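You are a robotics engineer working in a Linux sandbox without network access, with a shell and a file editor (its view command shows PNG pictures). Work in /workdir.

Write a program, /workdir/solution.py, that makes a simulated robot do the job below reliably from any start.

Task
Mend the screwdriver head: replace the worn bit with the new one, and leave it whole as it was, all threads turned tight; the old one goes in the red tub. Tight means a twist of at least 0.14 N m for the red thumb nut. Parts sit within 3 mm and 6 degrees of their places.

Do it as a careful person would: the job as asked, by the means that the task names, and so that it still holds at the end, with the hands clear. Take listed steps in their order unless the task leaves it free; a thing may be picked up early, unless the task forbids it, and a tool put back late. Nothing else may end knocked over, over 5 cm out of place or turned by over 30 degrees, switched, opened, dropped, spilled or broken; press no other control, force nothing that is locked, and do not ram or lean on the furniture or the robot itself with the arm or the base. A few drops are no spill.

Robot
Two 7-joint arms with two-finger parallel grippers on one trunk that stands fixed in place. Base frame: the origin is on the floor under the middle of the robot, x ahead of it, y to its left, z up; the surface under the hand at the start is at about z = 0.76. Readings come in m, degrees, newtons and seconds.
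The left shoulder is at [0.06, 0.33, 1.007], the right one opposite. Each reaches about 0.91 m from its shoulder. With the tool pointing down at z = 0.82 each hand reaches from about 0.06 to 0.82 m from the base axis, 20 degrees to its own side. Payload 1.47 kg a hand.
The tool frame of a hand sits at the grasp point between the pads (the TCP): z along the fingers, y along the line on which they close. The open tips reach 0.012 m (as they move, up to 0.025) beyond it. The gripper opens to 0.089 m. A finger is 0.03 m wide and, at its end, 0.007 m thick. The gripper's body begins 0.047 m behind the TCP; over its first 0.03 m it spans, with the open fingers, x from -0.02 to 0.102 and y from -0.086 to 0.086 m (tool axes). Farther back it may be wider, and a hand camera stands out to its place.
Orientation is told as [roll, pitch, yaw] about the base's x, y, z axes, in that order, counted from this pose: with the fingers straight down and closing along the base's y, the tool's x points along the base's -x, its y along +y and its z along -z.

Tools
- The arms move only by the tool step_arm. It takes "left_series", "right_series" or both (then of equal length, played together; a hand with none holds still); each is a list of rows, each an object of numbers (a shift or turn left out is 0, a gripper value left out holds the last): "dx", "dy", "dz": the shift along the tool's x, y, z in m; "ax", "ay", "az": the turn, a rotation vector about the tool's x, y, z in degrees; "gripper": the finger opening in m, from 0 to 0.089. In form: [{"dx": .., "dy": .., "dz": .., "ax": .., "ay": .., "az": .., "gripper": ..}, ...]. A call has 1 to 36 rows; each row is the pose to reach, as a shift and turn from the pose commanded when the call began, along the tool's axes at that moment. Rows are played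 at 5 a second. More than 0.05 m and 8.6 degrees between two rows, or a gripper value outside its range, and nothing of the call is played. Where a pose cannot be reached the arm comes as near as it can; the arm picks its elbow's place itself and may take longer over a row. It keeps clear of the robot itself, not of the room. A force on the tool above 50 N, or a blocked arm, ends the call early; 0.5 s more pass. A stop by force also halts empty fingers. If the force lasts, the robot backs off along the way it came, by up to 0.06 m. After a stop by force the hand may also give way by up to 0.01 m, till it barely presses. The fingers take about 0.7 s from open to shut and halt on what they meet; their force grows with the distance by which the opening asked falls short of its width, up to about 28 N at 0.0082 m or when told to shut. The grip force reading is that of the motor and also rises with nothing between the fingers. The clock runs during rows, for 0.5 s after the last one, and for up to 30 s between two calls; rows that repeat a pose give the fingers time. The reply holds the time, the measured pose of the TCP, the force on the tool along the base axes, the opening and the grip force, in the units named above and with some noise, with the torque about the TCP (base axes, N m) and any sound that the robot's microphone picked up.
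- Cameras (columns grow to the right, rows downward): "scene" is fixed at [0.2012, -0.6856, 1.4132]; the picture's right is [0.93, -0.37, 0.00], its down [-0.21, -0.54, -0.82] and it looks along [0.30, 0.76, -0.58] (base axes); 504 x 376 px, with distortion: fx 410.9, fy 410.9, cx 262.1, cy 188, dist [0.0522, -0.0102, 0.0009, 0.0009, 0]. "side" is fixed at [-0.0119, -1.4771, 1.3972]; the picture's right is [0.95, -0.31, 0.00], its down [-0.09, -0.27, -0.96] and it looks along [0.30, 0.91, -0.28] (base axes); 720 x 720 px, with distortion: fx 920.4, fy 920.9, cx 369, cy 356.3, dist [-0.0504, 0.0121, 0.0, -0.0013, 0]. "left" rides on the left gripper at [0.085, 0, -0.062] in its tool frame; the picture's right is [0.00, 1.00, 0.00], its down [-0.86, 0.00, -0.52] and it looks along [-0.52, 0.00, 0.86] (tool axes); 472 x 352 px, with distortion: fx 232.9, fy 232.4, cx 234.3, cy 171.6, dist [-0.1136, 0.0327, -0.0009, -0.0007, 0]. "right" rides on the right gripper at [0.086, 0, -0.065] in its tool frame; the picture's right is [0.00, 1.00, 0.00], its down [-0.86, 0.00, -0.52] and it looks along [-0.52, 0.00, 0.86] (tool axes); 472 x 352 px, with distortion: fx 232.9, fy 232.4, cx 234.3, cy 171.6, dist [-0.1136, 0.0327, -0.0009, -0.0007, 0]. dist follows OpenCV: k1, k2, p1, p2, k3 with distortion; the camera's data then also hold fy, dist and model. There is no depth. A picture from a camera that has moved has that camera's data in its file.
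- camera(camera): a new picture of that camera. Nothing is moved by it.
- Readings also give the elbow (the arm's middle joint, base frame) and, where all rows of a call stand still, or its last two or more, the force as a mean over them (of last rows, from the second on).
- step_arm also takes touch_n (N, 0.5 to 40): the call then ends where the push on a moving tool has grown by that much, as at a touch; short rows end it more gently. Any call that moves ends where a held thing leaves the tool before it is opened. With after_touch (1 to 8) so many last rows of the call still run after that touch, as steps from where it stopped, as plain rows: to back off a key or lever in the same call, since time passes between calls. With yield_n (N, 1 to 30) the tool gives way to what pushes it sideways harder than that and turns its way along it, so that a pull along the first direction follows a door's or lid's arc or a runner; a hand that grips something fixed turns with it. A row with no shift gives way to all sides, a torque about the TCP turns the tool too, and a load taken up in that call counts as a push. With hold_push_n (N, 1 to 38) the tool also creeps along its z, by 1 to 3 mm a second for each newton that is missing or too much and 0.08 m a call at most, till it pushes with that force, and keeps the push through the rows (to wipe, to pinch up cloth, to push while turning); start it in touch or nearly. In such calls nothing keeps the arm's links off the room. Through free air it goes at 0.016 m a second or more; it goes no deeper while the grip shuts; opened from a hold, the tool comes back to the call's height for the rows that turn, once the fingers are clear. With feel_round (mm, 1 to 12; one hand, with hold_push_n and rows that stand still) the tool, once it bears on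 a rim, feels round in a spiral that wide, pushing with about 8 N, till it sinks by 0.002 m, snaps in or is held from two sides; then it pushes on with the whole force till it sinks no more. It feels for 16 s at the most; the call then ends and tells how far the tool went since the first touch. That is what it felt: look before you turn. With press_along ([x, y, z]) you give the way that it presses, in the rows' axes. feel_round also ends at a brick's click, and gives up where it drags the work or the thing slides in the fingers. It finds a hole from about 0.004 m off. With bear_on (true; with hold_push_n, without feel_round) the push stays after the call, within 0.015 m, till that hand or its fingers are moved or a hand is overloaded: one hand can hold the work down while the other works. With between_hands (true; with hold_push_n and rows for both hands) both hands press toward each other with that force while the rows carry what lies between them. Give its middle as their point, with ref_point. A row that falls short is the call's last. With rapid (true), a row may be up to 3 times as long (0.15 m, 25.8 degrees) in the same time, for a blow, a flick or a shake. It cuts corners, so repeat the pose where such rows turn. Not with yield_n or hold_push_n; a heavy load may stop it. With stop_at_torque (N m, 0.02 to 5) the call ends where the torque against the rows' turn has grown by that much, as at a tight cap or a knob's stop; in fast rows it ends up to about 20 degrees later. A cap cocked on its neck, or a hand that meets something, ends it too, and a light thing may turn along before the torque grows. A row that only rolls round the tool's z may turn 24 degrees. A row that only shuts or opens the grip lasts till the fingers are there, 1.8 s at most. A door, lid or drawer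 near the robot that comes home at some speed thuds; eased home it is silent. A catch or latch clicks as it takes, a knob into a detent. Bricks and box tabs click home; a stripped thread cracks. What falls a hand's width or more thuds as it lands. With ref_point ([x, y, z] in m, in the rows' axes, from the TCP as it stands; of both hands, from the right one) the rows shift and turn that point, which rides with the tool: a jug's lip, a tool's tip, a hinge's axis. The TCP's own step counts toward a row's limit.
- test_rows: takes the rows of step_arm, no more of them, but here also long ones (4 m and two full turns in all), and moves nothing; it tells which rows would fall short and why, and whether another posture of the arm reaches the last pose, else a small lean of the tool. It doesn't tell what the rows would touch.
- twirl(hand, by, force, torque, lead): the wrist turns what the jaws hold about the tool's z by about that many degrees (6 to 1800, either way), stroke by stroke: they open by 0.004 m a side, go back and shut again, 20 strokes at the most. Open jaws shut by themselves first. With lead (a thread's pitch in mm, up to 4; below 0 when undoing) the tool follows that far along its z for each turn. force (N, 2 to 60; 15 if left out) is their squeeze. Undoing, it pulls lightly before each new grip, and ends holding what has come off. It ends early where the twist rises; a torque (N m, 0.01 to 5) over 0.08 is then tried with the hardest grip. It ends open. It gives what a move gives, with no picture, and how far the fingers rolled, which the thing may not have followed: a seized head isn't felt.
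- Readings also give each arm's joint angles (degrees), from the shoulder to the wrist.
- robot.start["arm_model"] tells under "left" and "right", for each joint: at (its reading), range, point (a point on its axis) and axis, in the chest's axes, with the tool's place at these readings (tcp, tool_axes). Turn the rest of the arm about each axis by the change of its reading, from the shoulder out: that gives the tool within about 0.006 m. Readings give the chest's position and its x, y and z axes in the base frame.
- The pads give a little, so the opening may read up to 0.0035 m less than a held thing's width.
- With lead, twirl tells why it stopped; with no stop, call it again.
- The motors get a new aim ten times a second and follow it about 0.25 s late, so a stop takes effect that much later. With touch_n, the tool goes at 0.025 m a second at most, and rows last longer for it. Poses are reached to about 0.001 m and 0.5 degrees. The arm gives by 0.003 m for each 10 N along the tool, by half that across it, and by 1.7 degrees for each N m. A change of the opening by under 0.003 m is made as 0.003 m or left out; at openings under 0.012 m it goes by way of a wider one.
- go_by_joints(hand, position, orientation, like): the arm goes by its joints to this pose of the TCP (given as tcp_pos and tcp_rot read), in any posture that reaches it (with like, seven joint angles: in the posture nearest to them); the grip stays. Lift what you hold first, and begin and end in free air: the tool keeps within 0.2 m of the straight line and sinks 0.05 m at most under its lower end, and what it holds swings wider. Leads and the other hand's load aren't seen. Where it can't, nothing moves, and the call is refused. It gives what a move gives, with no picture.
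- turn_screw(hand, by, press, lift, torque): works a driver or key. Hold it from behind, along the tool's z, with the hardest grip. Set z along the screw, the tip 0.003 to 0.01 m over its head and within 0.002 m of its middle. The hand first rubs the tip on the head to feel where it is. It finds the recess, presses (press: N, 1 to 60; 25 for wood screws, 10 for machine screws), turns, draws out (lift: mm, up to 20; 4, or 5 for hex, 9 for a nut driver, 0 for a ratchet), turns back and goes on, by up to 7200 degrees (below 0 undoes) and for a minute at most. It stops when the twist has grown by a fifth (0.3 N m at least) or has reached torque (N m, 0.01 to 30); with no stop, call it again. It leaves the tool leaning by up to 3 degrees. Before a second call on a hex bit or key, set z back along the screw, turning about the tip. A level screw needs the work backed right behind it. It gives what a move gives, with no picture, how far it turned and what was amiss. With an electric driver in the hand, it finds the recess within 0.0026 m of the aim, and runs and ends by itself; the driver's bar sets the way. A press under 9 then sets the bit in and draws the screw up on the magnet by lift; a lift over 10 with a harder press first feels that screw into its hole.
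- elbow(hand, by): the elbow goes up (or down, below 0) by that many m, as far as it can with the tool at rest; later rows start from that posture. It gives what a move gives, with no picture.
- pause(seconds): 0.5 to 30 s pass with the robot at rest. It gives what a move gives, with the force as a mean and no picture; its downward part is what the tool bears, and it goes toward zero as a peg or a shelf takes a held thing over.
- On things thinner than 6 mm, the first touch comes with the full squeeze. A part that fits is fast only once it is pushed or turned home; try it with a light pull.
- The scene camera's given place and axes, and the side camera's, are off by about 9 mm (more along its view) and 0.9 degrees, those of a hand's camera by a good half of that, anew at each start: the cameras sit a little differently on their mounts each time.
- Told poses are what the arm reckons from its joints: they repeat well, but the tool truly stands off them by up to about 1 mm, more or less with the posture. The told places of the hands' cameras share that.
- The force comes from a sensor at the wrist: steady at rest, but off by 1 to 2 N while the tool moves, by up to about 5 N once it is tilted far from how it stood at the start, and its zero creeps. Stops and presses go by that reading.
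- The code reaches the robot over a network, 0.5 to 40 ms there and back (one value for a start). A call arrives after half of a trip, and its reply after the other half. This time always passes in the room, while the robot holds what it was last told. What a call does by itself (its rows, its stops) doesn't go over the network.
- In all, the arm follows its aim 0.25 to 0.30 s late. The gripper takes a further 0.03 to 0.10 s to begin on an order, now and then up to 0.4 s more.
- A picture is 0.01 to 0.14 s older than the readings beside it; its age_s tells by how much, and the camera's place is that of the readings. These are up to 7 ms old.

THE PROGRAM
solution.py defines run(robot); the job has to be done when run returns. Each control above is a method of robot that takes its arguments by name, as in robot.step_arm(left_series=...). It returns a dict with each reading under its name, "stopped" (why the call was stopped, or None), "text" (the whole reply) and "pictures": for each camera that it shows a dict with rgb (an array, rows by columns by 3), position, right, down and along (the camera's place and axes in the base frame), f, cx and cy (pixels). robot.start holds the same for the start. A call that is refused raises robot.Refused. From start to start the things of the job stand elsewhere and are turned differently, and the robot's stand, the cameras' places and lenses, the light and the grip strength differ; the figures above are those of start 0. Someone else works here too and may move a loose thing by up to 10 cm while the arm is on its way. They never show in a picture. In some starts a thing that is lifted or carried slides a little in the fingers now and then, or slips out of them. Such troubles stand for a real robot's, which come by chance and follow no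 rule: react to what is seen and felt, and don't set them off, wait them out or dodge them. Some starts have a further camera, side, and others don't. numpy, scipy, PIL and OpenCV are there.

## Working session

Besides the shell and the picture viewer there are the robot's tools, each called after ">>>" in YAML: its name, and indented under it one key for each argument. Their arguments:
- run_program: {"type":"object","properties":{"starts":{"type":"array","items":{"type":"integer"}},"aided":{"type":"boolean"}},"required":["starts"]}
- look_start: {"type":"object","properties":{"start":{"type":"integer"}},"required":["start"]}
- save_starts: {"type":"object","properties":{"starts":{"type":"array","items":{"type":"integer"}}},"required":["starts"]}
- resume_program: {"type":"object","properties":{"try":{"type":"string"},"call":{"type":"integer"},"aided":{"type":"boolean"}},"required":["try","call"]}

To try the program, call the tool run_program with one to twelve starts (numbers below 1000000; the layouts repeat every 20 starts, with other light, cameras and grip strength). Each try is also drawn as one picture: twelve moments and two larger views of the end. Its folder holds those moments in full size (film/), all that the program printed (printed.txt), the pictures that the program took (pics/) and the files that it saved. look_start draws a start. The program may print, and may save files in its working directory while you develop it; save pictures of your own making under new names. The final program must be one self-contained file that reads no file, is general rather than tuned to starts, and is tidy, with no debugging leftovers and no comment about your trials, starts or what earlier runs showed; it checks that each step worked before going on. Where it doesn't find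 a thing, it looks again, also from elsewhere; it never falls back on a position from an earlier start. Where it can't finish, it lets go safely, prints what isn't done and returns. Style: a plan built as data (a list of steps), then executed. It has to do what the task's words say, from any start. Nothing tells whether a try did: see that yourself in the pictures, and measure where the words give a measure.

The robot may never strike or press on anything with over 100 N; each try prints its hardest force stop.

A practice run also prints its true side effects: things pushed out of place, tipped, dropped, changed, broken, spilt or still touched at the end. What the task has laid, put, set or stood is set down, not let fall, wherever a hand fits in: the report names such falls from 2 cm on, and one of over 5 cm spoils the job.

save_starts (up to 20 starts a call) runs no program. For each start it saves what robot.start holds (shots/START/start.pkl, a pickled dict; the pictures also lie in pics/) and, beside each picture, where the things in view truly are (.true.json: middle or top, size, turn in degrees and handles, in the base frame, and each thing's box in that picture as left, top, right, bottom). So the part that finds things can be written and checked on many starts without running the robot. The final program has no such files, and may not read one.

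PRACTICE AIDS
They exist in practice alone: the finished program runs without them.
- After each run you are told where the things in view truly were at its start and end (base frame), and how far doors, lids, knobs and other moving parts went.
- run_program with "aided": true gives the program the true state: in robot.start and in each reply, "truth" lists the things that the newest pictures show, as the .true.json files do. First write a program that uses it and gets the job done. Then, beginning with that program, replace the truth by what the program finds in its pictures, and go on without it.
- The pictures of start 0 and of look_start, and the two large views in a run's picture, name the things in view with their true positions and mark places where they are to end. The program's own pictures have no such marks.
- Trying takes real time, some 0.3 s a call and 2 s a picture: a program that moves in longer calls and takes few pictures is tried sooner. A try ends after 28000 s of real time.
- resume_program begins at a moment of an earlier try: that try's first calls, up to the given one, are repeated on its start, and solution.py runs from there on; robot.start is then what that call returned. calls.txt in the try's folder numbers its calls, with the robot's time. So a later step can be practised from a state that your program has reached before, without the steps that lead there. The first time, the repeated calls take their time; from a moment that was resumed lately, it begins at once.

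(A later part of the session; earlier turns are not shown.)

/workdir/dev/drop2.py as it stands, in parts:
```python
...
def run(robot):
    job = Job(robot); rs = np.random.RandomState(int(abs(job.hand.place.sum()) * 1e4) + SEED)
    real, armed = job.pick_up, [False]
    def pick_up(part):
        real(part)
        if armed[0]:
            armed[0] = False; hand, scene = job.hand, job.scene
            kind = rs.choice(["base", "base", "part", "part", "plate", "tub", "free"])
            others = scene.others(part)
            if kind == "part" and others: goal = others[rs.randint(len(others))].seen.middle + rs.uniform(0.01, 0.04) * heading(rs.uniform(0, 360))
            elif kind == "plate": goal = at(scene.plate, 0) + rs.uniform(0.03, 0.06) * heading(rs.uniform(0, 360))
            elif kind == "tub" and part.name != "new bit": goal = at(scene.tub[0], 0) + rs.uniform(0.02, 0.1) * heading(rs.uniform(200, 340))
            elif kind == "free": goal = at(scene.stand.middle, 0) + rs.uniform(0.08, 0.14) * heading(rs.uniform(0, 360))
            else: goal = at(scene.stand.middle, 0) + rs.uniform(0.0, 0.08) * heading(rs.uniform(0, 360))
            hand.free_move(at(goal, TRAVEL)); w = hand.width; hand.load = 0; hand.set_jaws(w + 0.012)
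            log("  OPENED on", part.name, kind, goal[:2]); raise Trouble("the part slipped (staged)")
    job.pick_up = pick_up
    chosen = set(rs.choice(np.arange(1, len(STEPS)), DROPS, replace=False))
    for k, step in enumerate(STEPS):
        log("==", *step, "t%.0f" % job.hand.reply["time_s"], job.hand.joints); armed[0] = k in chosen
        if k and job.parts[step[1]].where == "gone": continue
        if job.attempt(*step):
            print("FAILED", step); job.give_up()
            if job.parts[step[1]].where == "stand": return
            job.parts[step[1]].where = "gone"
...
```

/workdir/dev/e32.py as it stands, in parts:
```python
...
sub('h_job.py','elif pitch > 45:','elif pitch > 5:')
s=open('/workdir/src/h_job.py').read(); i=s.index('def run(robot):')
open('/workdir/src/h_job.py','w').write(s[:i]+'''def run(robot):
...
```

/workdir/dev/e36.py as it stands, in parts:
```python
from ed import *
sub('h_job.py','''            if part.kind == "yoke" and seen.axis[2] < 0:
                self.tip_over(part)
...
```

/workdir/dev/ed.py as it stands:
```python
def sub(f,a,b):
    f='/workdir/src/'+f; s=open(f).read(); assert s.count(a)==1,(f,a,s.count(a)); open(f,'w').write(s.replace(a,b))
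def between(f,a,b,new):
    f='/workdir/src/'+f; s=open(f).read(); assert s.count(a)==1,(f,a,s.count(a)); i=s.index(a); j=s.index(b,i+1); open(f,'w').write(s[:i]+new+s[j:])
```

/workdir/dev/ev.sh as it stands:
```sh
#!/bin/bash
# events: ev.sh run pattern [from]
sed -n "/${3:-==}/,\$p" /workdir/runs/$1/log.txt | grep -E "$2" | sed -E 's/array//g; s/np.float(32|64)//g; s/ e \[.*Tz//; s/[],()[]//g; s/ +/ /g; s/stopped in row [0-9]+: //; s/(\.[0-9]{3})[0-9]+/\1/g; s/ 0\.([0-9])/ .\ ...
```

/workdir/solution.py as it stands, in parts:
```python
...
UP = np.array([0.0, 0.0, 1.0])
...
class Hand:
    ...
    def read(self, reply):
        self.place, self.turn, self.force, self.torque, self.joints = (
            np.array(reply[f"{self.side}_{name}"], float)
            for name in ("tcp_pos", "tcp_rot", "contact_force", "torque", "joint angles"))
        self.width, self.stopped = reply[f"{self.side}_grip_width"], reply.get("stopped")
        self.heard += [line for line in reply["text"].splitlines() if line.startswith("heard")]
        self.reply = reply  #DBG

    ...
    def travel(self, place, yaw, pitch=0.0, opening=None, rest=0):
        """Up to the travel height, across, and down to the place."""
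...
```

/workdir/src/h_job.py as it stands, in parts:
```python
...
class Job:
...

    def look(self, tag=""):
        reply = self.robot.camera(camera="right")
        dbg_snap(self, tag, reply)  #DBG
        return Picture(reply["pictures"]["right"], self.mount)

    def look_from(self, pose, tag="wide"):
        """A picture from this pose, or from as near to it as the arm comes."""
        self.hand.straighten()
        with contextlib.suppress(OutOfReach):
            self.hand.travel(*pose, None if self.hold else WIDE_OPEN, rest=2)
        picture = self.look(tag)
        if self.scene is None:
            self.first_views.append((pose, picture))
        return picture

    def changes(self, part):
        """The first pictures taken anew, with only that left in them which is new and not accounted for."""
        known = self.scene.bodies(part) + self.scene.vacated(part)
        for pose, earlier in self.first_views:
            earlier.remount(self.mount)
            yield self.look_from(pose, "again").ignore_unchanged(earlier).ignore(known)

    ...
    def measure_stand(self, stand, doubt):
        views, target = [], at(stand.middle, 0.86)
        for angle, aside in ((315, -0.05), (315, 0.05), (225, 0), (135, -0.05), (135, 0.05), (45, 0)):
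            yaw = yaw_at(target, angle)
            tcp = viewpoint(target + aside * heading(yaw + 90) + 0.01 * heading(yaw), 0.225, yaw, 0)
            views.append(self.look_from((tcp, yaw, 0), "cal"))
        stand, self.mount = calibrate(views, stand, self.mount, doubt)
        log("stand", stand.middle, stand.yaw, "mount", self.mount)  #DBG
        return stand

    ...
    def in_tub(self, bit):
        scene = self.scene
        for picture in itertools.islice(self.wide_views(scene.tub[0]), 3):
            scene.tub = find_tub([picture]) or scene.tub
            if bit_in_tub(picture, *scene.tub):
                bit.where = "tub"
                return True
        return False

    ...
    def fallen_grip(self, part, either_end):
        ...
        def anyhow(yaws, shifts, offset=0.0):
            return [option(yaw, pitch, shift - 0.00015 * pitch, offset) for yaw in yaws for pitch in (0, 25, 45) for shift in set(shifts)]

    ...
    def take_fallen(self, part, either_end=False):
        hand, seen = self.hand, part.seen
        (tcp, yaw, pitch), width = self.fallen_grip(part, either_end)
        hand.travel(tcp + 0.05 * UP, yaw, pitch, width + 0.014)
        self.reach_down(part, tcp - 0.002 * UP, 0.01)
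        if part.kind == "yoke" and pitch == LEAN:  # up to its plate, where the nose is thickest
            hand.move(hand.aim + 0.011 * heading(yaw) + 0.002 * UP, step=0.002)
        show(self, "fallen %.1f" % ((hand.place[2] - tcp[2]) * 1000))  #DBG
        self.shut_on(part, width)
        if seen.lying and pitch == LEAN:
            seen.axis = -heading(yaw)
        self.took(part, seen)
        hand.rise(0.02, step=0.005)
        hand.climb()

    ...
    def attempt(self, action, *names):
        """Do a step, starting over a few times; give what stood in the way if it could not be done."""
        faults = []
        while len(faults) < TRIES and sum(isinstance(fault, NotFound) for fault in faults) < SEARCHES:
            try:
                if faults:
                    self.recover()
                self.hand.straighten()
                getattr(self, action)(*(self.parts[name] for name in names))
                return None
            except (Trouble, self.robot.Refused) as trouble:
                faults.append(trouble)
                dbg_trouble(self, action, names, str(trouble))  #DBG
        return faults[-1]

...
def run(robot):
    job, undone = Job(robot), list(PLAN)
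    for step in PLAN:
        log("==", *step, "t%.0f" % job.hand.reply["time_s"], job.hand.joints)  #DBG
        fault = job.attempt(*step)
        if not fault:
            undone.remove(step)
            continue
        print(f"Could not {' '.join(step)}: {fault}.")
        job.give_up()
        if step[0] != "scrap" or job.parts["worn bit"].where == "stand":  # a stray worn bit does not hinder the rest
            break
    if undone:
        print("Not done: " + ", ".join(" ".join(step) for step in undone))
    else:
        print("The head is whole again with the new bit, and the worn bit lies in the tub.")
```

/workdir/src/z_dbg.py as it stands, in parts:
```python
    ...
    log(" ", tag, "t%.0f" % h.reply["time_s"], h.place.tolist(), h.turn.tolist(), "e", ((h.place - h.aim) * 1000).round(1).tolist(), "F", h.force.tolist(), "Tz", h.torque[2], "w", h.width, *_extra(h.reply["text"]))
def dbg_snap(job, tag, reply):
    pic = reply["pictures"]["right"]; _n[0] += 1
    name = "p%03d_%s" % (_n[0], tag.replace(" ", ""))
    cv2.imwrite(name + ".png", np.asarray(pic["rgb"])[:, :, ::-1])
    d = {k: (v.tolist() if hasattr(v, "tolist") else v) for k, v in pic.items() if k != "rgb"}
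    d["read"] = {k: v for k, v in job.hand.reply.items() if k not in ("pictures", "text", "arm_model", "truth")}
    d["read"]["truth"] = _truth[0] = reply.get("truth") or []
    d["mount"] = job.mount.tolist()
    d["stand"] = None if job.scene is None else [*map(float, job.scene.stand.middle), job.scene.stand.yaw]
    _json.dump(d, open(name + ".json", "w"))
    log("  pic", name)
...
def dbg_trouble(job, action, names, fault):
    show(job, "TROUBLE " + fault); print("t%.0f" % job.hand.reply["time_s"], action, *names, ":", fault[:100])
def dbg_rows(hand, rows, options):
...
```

>>> run_program:
  starts: [1,2,7,13,16]
  aided: true

```text
start 1: the program ran to its end; ended at 829 s after 609 calls; force stops 0; side effects: head nose was dropped, not set down; picture: runs/033_start1/film.png
truly, at the start (base frame, m): service stand middle [0.568, -0.207, 0.83], turned -116.0 degrees; new bit middle [0.514, -0.379, 0.8], turned -91.0 degrees; brass barrel middle [0.568, -0.207, 0.848], turned -116.0 degrees; nose yoke middle [0.56, -0.203, 0.897], turned -116.0 degrees; red thumb nut middle [0.586, -0.171, 0.891], turned -116.0 degrees; red thumb nut middle [0.55, -0.243, 0.891], turned -116.0 degrees; head scrap top [0.472, 0.163, 0.764], turned -102.0 degrees; red tub middle [0.472, 0.163, 0.777], turned -102.0 degrees; green bit stand middle [0.514, -0.379, 0.769], turned -91.0 degrees; tape strip middle [0.629, -0.256, 0.76], turned -89.0 degrees; round sticker middle [0.673, -0.191, 0.76], turned -18.0 degrees
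truly, at the end (base frame, m): service stand middle [0.568, -0.207, 0.83], turned -116.0 degrees; new bit middle [0.514, -0.379, 0.8], turned -91.0 degrees; return spring middle [0.568, -0.207, 0.861], turned -116.0 degrees; brass barrel middle [0.567, -0.208, 0.848], turned -117.0 degrees; nose yoke middle [0.548, -0.011, 0.784], turned 64.0 degrees; red thumb nut middle [0.426, -0.283, 0.766], turned -122.0 degrees; red thumb nut middle [0.432, -0.12, 0.766], turned -92.0 degrees; worn bit middle [0.568, -0.207, 0.859], turned -116.0 degrees; head scrap top [0.472, 0.163, 0.764], turned -102.0 degrees; red tub middle [0.472, 0.163, 0.777], turned -102.0 degrees; screwdriver head leaflet middle [0.791, -0.091, 0.893], turned -86.0 degrees; round sticker middle [0.673, -0.191, 0.76], turned -18.0 degrees; tape strip middle [0.629, -0.256, 0.76], turned -89.0 degrees; module holder middle [0.588, 0.316, 0.775], turned -85.0 degrees; reject tub middle [0.81, 0.204, 0.777], turned -84.0 degrees; green bit stand middle [0.514, -0.379, 0.769], turned -91.0 degrees
truly, parts that move: separator door turns from 0 (shut) to 110 (open) degrees: 0 at the start, 0 to 0 on the way, 0 at the end; vibration dial turns from -110 (shut) to 110 (open) degrees: -0 at the start, -0 to -0 on the way, -0 at the end; screwdriver trigger turns from 0 (shut) to 3 (open) degrees: -0 at the start, -0 to -0 on the way, -0 at the end; screwdriver direction switch slides from -4 (shut) to 4 (open) mm: -4 at the start, -4 to -4 on the way, -4 at the end; tester power switch turns from -24 (shut) to 24 (open) degrees: -24 at the start, -24 to -24 on the way, -24 at the end

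start 2: the program ran to its end; ended at 1563 s after 1209 calls; force stops 0; side effects: none; picture: runs/033_start2/film.png
truly, at the start (base frame, m): service stand middle [0.451, -0.238, 0.83], turned -65.0 degrees; new bit middle [0.397, -0.403, 0.8], turned -123.0 degrees; brass barrel middle [0.451, -0.238, 0.848], turned -65.0 degrees; nose yoke middle [0.443, -0.242, 0.897], turned -65.0 degrees; red thumb nut middle [0.434, -0.202, 0.891], turned -65.0 degrees; red thumb nut middle [0.468, -0.275, 0.891], turned -65.0 degrees; head scrap top [0.434, 0.128, 0.764], turned -68.0 degrees; red tub middle [0.434, 0.128, 0.777], turned -68.0 degrees; green bit stand middle [0.397, -0.403, 0.769], turned -123.0 degrees; screwdriver head leaflet middle [0.738, -0.16, 0.893], turned -91.0 degrees; separator door middle [0.654, -0.666, 0.974], turned to 0.0 degrees (shut 0.0, open 110.0); round sticker middle [0.622, -0.247, 0.76], turned -21.0 degrees; module holder middle [0.557, 0.263, 0.775], turned -88.0 degrees; vibration dial middle [0.646, -0.733, 1.068], turned to -0.0 degrees (shut -110.0, open 110.0)
truly, at the end (base frame, m): service stand middle [0.451, -0.238, 0.83], turned -65.0 degrees; new bit middle [0.397, -0.403, 0.8], turned -123.0 degrees; return spring middle [0.451, -0.238, 0.861], turned -65.0 degrees; brass barrel middle [0.452, -0.239, 0.848], turned -65.0 degrees; nose yoke middle [0.304, -0.246, 0.784], turned 118.0 degrees; black collar middle [0.451, -0.238, 0.84], turned -65.0 degrees; red thumb nut middle [0.388, -0.092, 0.766], turned -43.0 degrees; red thumb nut middle [0.472, -0.079, 0.766], turned -46.0 degrees; worn bit middle [0.451, -0.238, 0.859], turned -67.0 degrees; head scrap top [0.434, 0.128, 0.764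], turned -68.0 degrees; green bit stand middle [0.397, -0.403, 0.769], turned -123.0 degrees; tape strip middle [0.575, -0.31, 0.76], turned -91.0 degrees
truly, parts that move: separator door turns from 0 (shut) to 110 (open) degrees: 0 at the start, 0 to 0 on the way, 0 at the end; vibration dial turns from -110 (shut) to 110 (open) degrees: -0 at the start, -0 to -0 on the way, -0 at the end; test button slides from 0 (shut) to 2 (open) mm: -0 at the start, -0 to -0 on the way, -0 at the end; tester power switch turns from -24 (shut) to 24 (open) degrees: -24 at the start, -24 to -24 on the way, -24 at the end; screwdriver trigger turns from 0 (shut) to 3 (open) degrees: -0 at the start, -0 to -0 on the way, -0 at the end; screwdriver direction switch slides from -4 (shut) to 4 (open) mm: -4 at the start, -4 to -4 on the way, -4 at the end
t431 yoke : the fingers did not close on the yoke
t690 yoke : there is no room to take the yoke
t742 yoke : there is no room to take the yoke
t795 yoke : there is no room to take the yoke
t850 yoke : there is no room to take the yoke
t903 yoke : there is no room to take the yoke
FAILED ('again', 'yoke')
t958 yoke : there is no room to take the yoke
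t1013 yoke : there is no room to take the yoke
t1067 yoke : there is no room to take the yoke
t1121 yoke : there is no room to take the yoke
t1176 yoke : there is no room to take the yoke
t1229 yoke : there is no room to take the yoke
FAILED ('again', 'yoke')
t1284 yoke : there is no room to take the yoke
t1338 yoke : there is no room to take the yoke
t1393 yoke : there is no room to take the yoke
t1448 yoke : there is no room to take the yoke
t1503 yoke : there is no room to take the yoke
t1557 yoke : there is no room to take the yoke
FAILED ('again', 'yoke')

start 7: the program ran to its end; ended at 776 s after 563 calls; force stops 0; side effects: head nose was dropped, not set down; picture: runs/033_start7/film.png
truly, at the start (base frame, m): service stand middle [0.388, -0.143, 0.83], turned -94.0 degrees; new bit middle [0.534, -0.327, 0.8], turned -59.0 degrees; brass barrel middle [0.388, -0.143, 0.848], turned -94.0 degrees; nose yoke middle [0.38, -0.142, 0.897], turned -94.0 degrees; red thumb nut middle [0.391, -0.103, 0.891], turned -94.0 degrees; red thumb nut middle [0.385, -0.183, 0.891], turned -94.0 degrees; head scrap top [0.417, 0.201, 0.764], turned -86.0 degrees; green bit stand middle [0.534, -0.327, 0.769], turned -59.0 degrees; red tub middle [0.417, 0.201, 0.777], turned -86.0 degrees; tape strip middle [0.657, -0.227, 0.76], turned -86.0 degrees
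truly, at the end (base frame, m): service stand middle [0.388, -0.143, 0.83], turned -94.0 degrees; new bit middle [0.534, -0.327, 0.8], turned -59.0 degrees; brass barrel middle [0.388, -0.143, 0.848], turned -94.0 degrees; nose yoke middle [0.406, -0.416, 0.784], turned 135.0 degrees; red thumb nut middle [0.33, 0.009, 0.766], turned -70.0 degrees; red thumb nut middle [0.418, -0.307, 0.766], turned -110.0 degrees; worn bit middle [0.388, -0.143, 0.859], turned -94.0 degrees; head scrap top [0.417, 0.201, 0.764], turned -86.0 degrees; green bit stand middle [0.534, -0.327, 0.769], turned -59.0 degrees; screwdriver trigger middle [0.594, -0.612, 0.803], turned to -0.0 degrees (shut 0.0, open 3.0); screwdriver direction switch middle [0.548, -0.652, 0.8], slid to -0.004 (shut -0.004, open 0.004); auto-feed screwdriver middle [0.631, -0.557, 0.782], turned -135.0 degrees; clear screw tube middle [0.655, -0.602, 0.823]; tape strip middle [0.657, -0.227, 0.76], turned -86.0 degrees; separator door middle [0.768, -0.574, 0.974], turned to 0.0 degrees (shut 0.0, open 110.0); vibration dial middle [0.765, -0.641, 1.068], turned to -0.0 degrees (shut -110.0, open 110.0)
truly, parts that move: separator door turns from 0 (shut) to 110 (open) degrees: 0 at the start, 0 to 0 on the way, 0 at the end; vibration dial turns from -110 (shut) to 110 (open) degrees: -0 at the start, -0 to -0 on the way, -0 at the end; screwdriver trigger turns from 0 (shut) to 3 (open) degrees: -0 at the start, -0 to -0 on the way, -0 at the end; screwdriver direction switch slides from -4 (shut) to 4 (open) mm: -4 at the start, -4 to -4 on the way, -4 at the end

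start 13: the program ran to its end; ended at 748 s after 551 calls; force stops 0; side effects: head nose was dropped, not set down; picture: runs/033_start13/film.png
truly, at the start (base frame, m): service stand middle [0.42, -0.146, 0.83], turned -126.0 degrees; new bit middle [0.481, -0.439, 0.8], turned -87.0 degrees; brass barrel middle [0.42, -0.146, 0.848], turned -126.0 degrees; nose yoke middle [0.414, -0.141, 0.897], turned -126.0 degrees; red thumb nut middle [0.444, -0.114, 0.891], turned -126.0 degrees; red thumb nut middle [0.397, -0.178, 0.891], turned -126.0 degrees; head scrap top [0.441, 0.116, 0.764], turned -85.0 degrees; red tub middle [0.441, 0.116, 0.777], turned -85.0 degrees
truly, at the end (base frame, m): service stand middle [0.42, -0.146, 0.83], turned -126.0 degrees; new bit middle [0.481, -0.439, 0.8], turned -87.0 degrees; brass barrel middle [0.42, -0.146, 0.848], turned -126.0 degrees; nose yoke middle [0.33, -0.382, 0.784], turned -39.0 degrees; red thumb nut middle [0.522, -0.27, 0.766], turned -144.0 degrees; red thumb nut middle [0.443, -0.305, 0.766], turned -131.0 degrees; head scrap top [0.441, 0.116, 0.764], turned -85.0 degrees; green bit stand middle [0.481, -0.439, 0.769], turned -87.0 degrees; tape strip middle [0.619, -0.325, 0.76], turned -94.0 degrees; screwdriver trigger middle [0.5, -0.697, 0.803], turned to -0.0 degrees (shut 0.0, open 3.0); auto-feed screwdriver middle [0.545, -0.648, 0.782], turned -144.0 degrees; screwdriver direction switch middle [0.449, -0.73, 0.8], slid to -0.004 (shut -0.004, open 0.004); round sticker middle [0.67, -0.264, 0.76], turned -24.0 degrees; clear screw tube middle [0.562, -0.696, 0.823]; torn foam tray middle [0.704, -0.486, 0.767], turned -97.0 degrees
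truly, parts that move: separator door turns from 0 (shut) to 110 (open) degrees: 0 at the start, 0 to 0 on the way, 0 at the end; vibration dial turns from -110 (shut) to 110 (open) degrees: -0 at the start, -0 to -0 on the way, -0 at the end; screwdriver trigger turns from 0 (shut) to 3 (open) degrees: -0 at the start, -0 to -0 on the way, -0 at the end; feeder power switch turns from -24 (shut) to 24 (open) degrees: 24 at the start, 24 to 24 on the way, 24 at the end; screwdriver direction switch slides from -4 (shut) to 4 (open) mm: -4 at the start, -4 to -4 on the way, -4 at the end; tester power switch turns from -24 (shut) to 24 (open) degrees: -24 at the start, -24 to -24 on the way, -24 at the end

start 16: the program ran to its end; ended at 942 s after 696 calls; force stops 1, the hardest at 50 N; side effects: head nose was dropped, not set down; picture: runs/033_start16/film.png
truly, at the start (base frame, m): service stand middle [0.569, -0.162, 0.83], turned -126.0 degrees; new bit middle [0.546, -0.334, 0.8], turned -105.0 degrees; brass barrel middle [0.569, -0.162, 0.848], turned -126.0 degrees; nose yoke middle [0.562, -0.157, 0.897], turned -126.0 degrees; red thumb nut middle [0.592, -0.129, 0.891], turned -126.0 degrees; red thumb nut middle [0.546, -0.194, 0.891], turned -126.0 degrees; head scrap top [0.548, 0.183, 0.764], turned -85.0 degrees; green bit stand middle [0.546, -0.334, 0.769], turned -105.0 degrees; red tub middle [0.548, 0.183, 0.777], turned -85.0 degrees
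truly, at the end (base frame, m): service stand middle [0.569, -0.162, 0.83], turned -126.0 degrees; new bit middle [0.546, -0.334, 0.8], turned -105.0 degrees; brass barrel middle [0.569, -0.162, 0.848], turned -126.0 degrees; nose yoke middle [0.427, 0.055, 0.784], turned 47.0 degrees; red thumb nut middle [0.447, -0.057, 0.766], turned -115.0 degrees; red thumb nut middle [0.538, -0.025, 0.766], turned 16.0 degrees; head scrap top [0.548, 0.183, 0.764], turned -85.0 degrees; red tub middle [0.548, 0.183, 0.777], turned -85.0 degrees; module holder middle [0.618, 0.353, 0.775], turned -81.0 degrees; round sticker middle [0.743, -0.146, 0.76], turned -14.0 degrees
truly, parts that move: screwdriver direction switch slides from -4 (shut) to 4 (open) mm: -4 at the start, -4 to -4 on the way, -4 at the end; screwdriver trigger turns from 0 (shut) to 3 (open) degrees: -0 at the start, -0 to -0 on the way, -0 at the end; vibration dial turns from -110 (shut) to 110 (open) degrees: -0 at the start, -0 to -0 on the way, -0 at the end; separator door turns from 0 (shut) to 110 (open) degrees: 0 at the start, 0 to 0 on the way, 0 at the end; feeder power switch turns from -24 (shut) to 24 (open) degrees: 24 at the start, 24 to 24 on the way, 24 at the end; counter reset button slides from 0 (shut) to 2 (open) mm: -0 at the start, -0 to -0 on the way, -0 at the end
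t799 yoke : there is no room to take the yoke
t860 yoke : a move was stopped: stopped in row 4 (right hand): the force
```

```bash
cd /workdir; dev/ev.sh 033_start13 "OPENED|down yoke|seen yoke" | sed -E 's/seen yoke at .* true/seen/; s/ TOUCH//' | tr '\n' '|' | cut -c1-1500; echo; echo; dev/ev.sh 033_start16 "OPENED|down yoke|seen yoke|TROUBLE|grip yoke" | tail -12; grep -B1 "a move was stopped" runs/033_start16/log.txt | cut -c1-420; dev/ev.sh 033_start2 "seen yoke|TROUBLE|grip yoke|down yoke" | sed -n '6,12p;17,27p'
```

```text
 down yoke -0.5 t255 .337 -0.376 .799 -0.2 .0 110.4 .02 w .016| seen .334 -0.368 .784 -159.0 0| OPENED on yoke 2 13| seen .386 -0.285 .784 -63.0 0| down yoke -0.1 t351 .336 -0.376 .799 .0 .0 -129.4 .0 w .016| seen .331 -0.383 .784 -39.0 0| OPENED on yoke 2 13| seen .397 -0.275 .784 -13.0 0| down yoke -0.0 t449 .335 -0.376 .800 -0.1 .2 50.4 .02 w .016| seen .331 -0.382 .784 -40.0 0| OPENED on yoke 3 13| seen .397 -0.248 .784 126.0 0| down yoke .2 t547 .336 -0.376 .799 .0 .0 -129.1 .02 w .016| seen .342 -0.37 .784 141.0 0| OPENED on yoke 3 13| seen .389 -0.247 .784 142.0 0| down yoke -0.3 t643 .336 -0.376 .799 -0.1 -0.1 50.4 .0 w .016| seen .342 -0.37 .784 140.0 0| OPENED on yoke 1 13| seen .461 -0.279 .784 -63.0 0| down yoke .0 t744 .335 -0.375 .799 -0.1 -0.2 -129.3 .0 w .016|


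 grip yoke t738 .420 .062 .799 .0 -0.1 107.5 .0 w .016
 OPENED on yoke 5 13
 TROUBLE the part slipped in the fingers t748 .569 -0.160 .990 .0 -0.1 -125.8 .01 w .0
 seen yoke at .543 -0.150 -> .538 -0.130 .784 -0. -0. -1. -111.0 .63 true .529 -0.114 .814 4.0 43
 TROUBLE there is no room to take the yoke t799 .543 -0.151 .959 .2 -0.1 150.0 .0 w .088
 seen yoke at .533 -0.126 -> .517 -0.127 .773 -0.84 .54 0. 57.0 .72 true .529 -0.114 .814 4.0 43
 TROUBLE a move was stopped: stopped in row 4 right hand: the force on the tool passed its limit at 50 N the readings are from after the stop; the com
 seen yoke at .517 -0.127 -> None true .554 -0.114 .8 16.0 0
 seen yoke at .520 -0.128 -> None true .554 -0.114 .8 16.0 0
 seen yoke at .551 -0.135 -> .551 -0.104 .8 0. 0. 1. 16.6 .0 true .554 -0.114 .8 16.0 0
 grip yoke t928 .551 -0.104 .815 -0.1 .1 -73.3 .0 w .016 stops so far: 1 the hardest at 50 N
 down yoke .1 t938 .420 .062 .799 .0 -0.1 -42.7 -0.01 w .016 stops so far: 1 the hardest at 50 N TOUCH
  seen yoke at [ 0.5339 -0.1268] -> (array([ 0.5174, -0.1271,  0.773 ]), array([-0.84,  0.54,  0.  ]), 57.0, np.float32(0.72)) true [0.529, -0.114, 0.814] 4.0 43
  TROUBLE a move was stopped: stopped in row 4 (right hand): the force on the tool passed its limit at 50 N (the readings are from after the stop); the commanded pose is now the measured one t860 [0.4978, -0.1149, 0.8462] [-0.2, -27.7, -33.2] e [-1.2, 0.2, -0.9] F [0.2, 0.5, -0.5] Tz -0.05 w 0.0304 stops so far: 1, the hardest at 50 N stopped in row 4: the force on the tool passed its limit at 50 N (the readings are 
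 seen yoke at .315 .002 -> .315 .002 .784 0. 0. 1. 22.6 .0 true .319 -0.006 .784 23.0 0
 grip yoke t365 .315 .003 .8 -0.1 .2 112.6 .0 w .016
 TROUBLE the part slipped in the fingers t372 .451 -0.238 .990 .0 .0 114.9 -0.01 w .0 heard: thud
 seen yoke at .413 -0.186 -> .416 -0.152 .773 .66 -0.75 0. -139.0 .83 true .408 -0.163 .777 34.0 110
 grip yoke t431 .432 -0.114 .796 -0.1 .0 -139.0 .0 w .0
 TROUBLE the fingers did not close on the yoke t431 .432 -0.114 .796 -0.1 .0 -139.0 .0 w .0
 seen yoke at .402 -0.153 -> .386 -0.131 .784 0. 0. 1. 35.3 .0 true .391 -0.138 .784 35.0 0
 TROUBLE the part slipped in the fingers t539 .451 -0.238 .989 -0.2 .0 114.7 .0 w .0 heard: thud
 seen yoke at .337 -0.062 -> .362 -0.066 .784 0. 0. 1. -100.8 .0 true .354 -0.064 .784 -101.0 0
 grip yoke t597 .363 -0.066 .799 .0 .1 169.2 -0.01 w .016
 down yoke -0.2 t607 .316 .001 .799 -0.1 .0 172.4 .0 w .016 TOUCH
 seen yoke at .315 .002 -> .315 .002 .784 0. 0. 1. -97.6 .0 true .307 .003 .784 -97.0 0
 grip yoke t631 .316 .002 .800 .0 -0.2 -7.5 .0 w .016
 TROUBLE the part slipped in the fingers t640 .452 -0.238 .989 .1 -0.2 114.7 -0.01 w .0
 seen yoke at .319 -0.240 -> .296 -0.25 .784 0. 0. 1. 117.5 .0 true .304 -0.246 .784 118.0 0
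 TROUBLE there is no room to take the yoke t690 .32 -0.240 .849 .0 .1 150.3 .0 w .088
 seen yoke at .319 -0.238 -> .296 -0.25 .784 0. 0. 1. 117.4 .0 true .304 -0.246 .784 118.0 0
 TROUBLE there is no room to take the yoke t742 .319 -0.238 .849 .1 .1 150.1 -0.01 w .088
```

```bash
cd /workdir/dev; cat > e37.py <<'E'
from ed import *
import re
sub('h_job.py','for pitch in (0, 25, 45) for shift','for pitch in (-20, 0, 25, 45) for shift')
sub('h_job.py','hand.travel(tcp + 0.05 * UP, yaw, pitch, width + 0.014)','hand.travel(tcp + (0.05 + part.radius) * UP, yaw, pitch, width + 0.014)')
sub('h_job.py','def look(self, tag=""):','def look(self):')
sub('h_job.py','dbg_snap(self, tag, reply)','dbg_snap(self, reply)')
sub('h_job.py','def look_from(self, pose, tag="wide"):','def look_from(self, pose):')
sub('h_job.py','self.look(tag)','self.look()')
s=open('/workdir/src/h_job.py').read()
s=re.sub(r'self\.look\("\w+"\)','self.look()',s).replace(', "again")',')').replace(', "cal")',')')
s=s.replace('''                faults.append(trouble)
''','''                faults.append(trouble)
                print(f"{' '.join((action, *names))}: {trouble}")
''').replace('''        print(f"Could not {' '.join(step)}: {fault}.")\n''','').replace('''        fault = job.attempt(*step)
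        if not fault:''','''        if job.attempt(*step):''').replace('''                return None
            except (Trouble''','''                return True
            except (Trouble''').replace('return faults[-1]','return False').replace('give what stood in the way if it could not be done','tell whether it got done')
open('/workdir/src/h_job.py','w').write(s)
sub('z_dbg.py','def dbg_snap(job, tag, reply):\n','''def dbg_snap(job, reply):
    import sys
    f = sys._getframe(2); f = f.f_back if f.f_code.co_name == "look_from" else f
    tag = {"changes": "again", "close_views": "close", "measure_stand": "cal", "check_stand": "check", "set_down": "spot", "offer": "held"}.get(f.f_code.co_name, "wide")
''')
sub('z_dbg.py','''; print("t%.0f" % job.hand.reply["time_s"], action, *names, ":", fault[:100])''','')
E
python3 e37.py; cat > fin.sh <<'E'
#!/bin/bash
cd /workdir; cat src/[a-y]_*.py | grep -v '#DBG$' | python3 -c "
import sys,re
s=re.sub(r'\n{4,}','\n\n\n',sys.stdin.read()); s=re.sub(r'\n+(# -{20})',r'\n\n\n\1',s); sys.stdout.write(s.rstrip()+'\n')" > solution.py; python3 -m py_compile solution.py && echo built; grep -nE "dbg|show\(|log\(|open\(|truth" solution.py; wc -l solution.py; awk 'length>140' solution.py | wc -l
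E
chmod +x fin.sh; ./fin.sh; cd ..; python3 -m pyflakes solution.py 2>&1 | head -5; python3 - <<'E'
import re
s=open('/workdir/solution.py').read()
for n in set(re.findall(r'def (\w+)',s))|set(re.findall(r'\b[A-Z_]{3,}\b',s)):
    if len(re.findall(r'\b'+n+r'\b',s))<2: print('unused',n)
E
```

```text
built
1671 solution.py
1
python3.13: No module named pyflakes
unused INTER_LINEAR
unused MORPH_TOPHAT
unused run
unused TERM_CRITERIA_COUNT
unused BORDER_REPLICATE
```

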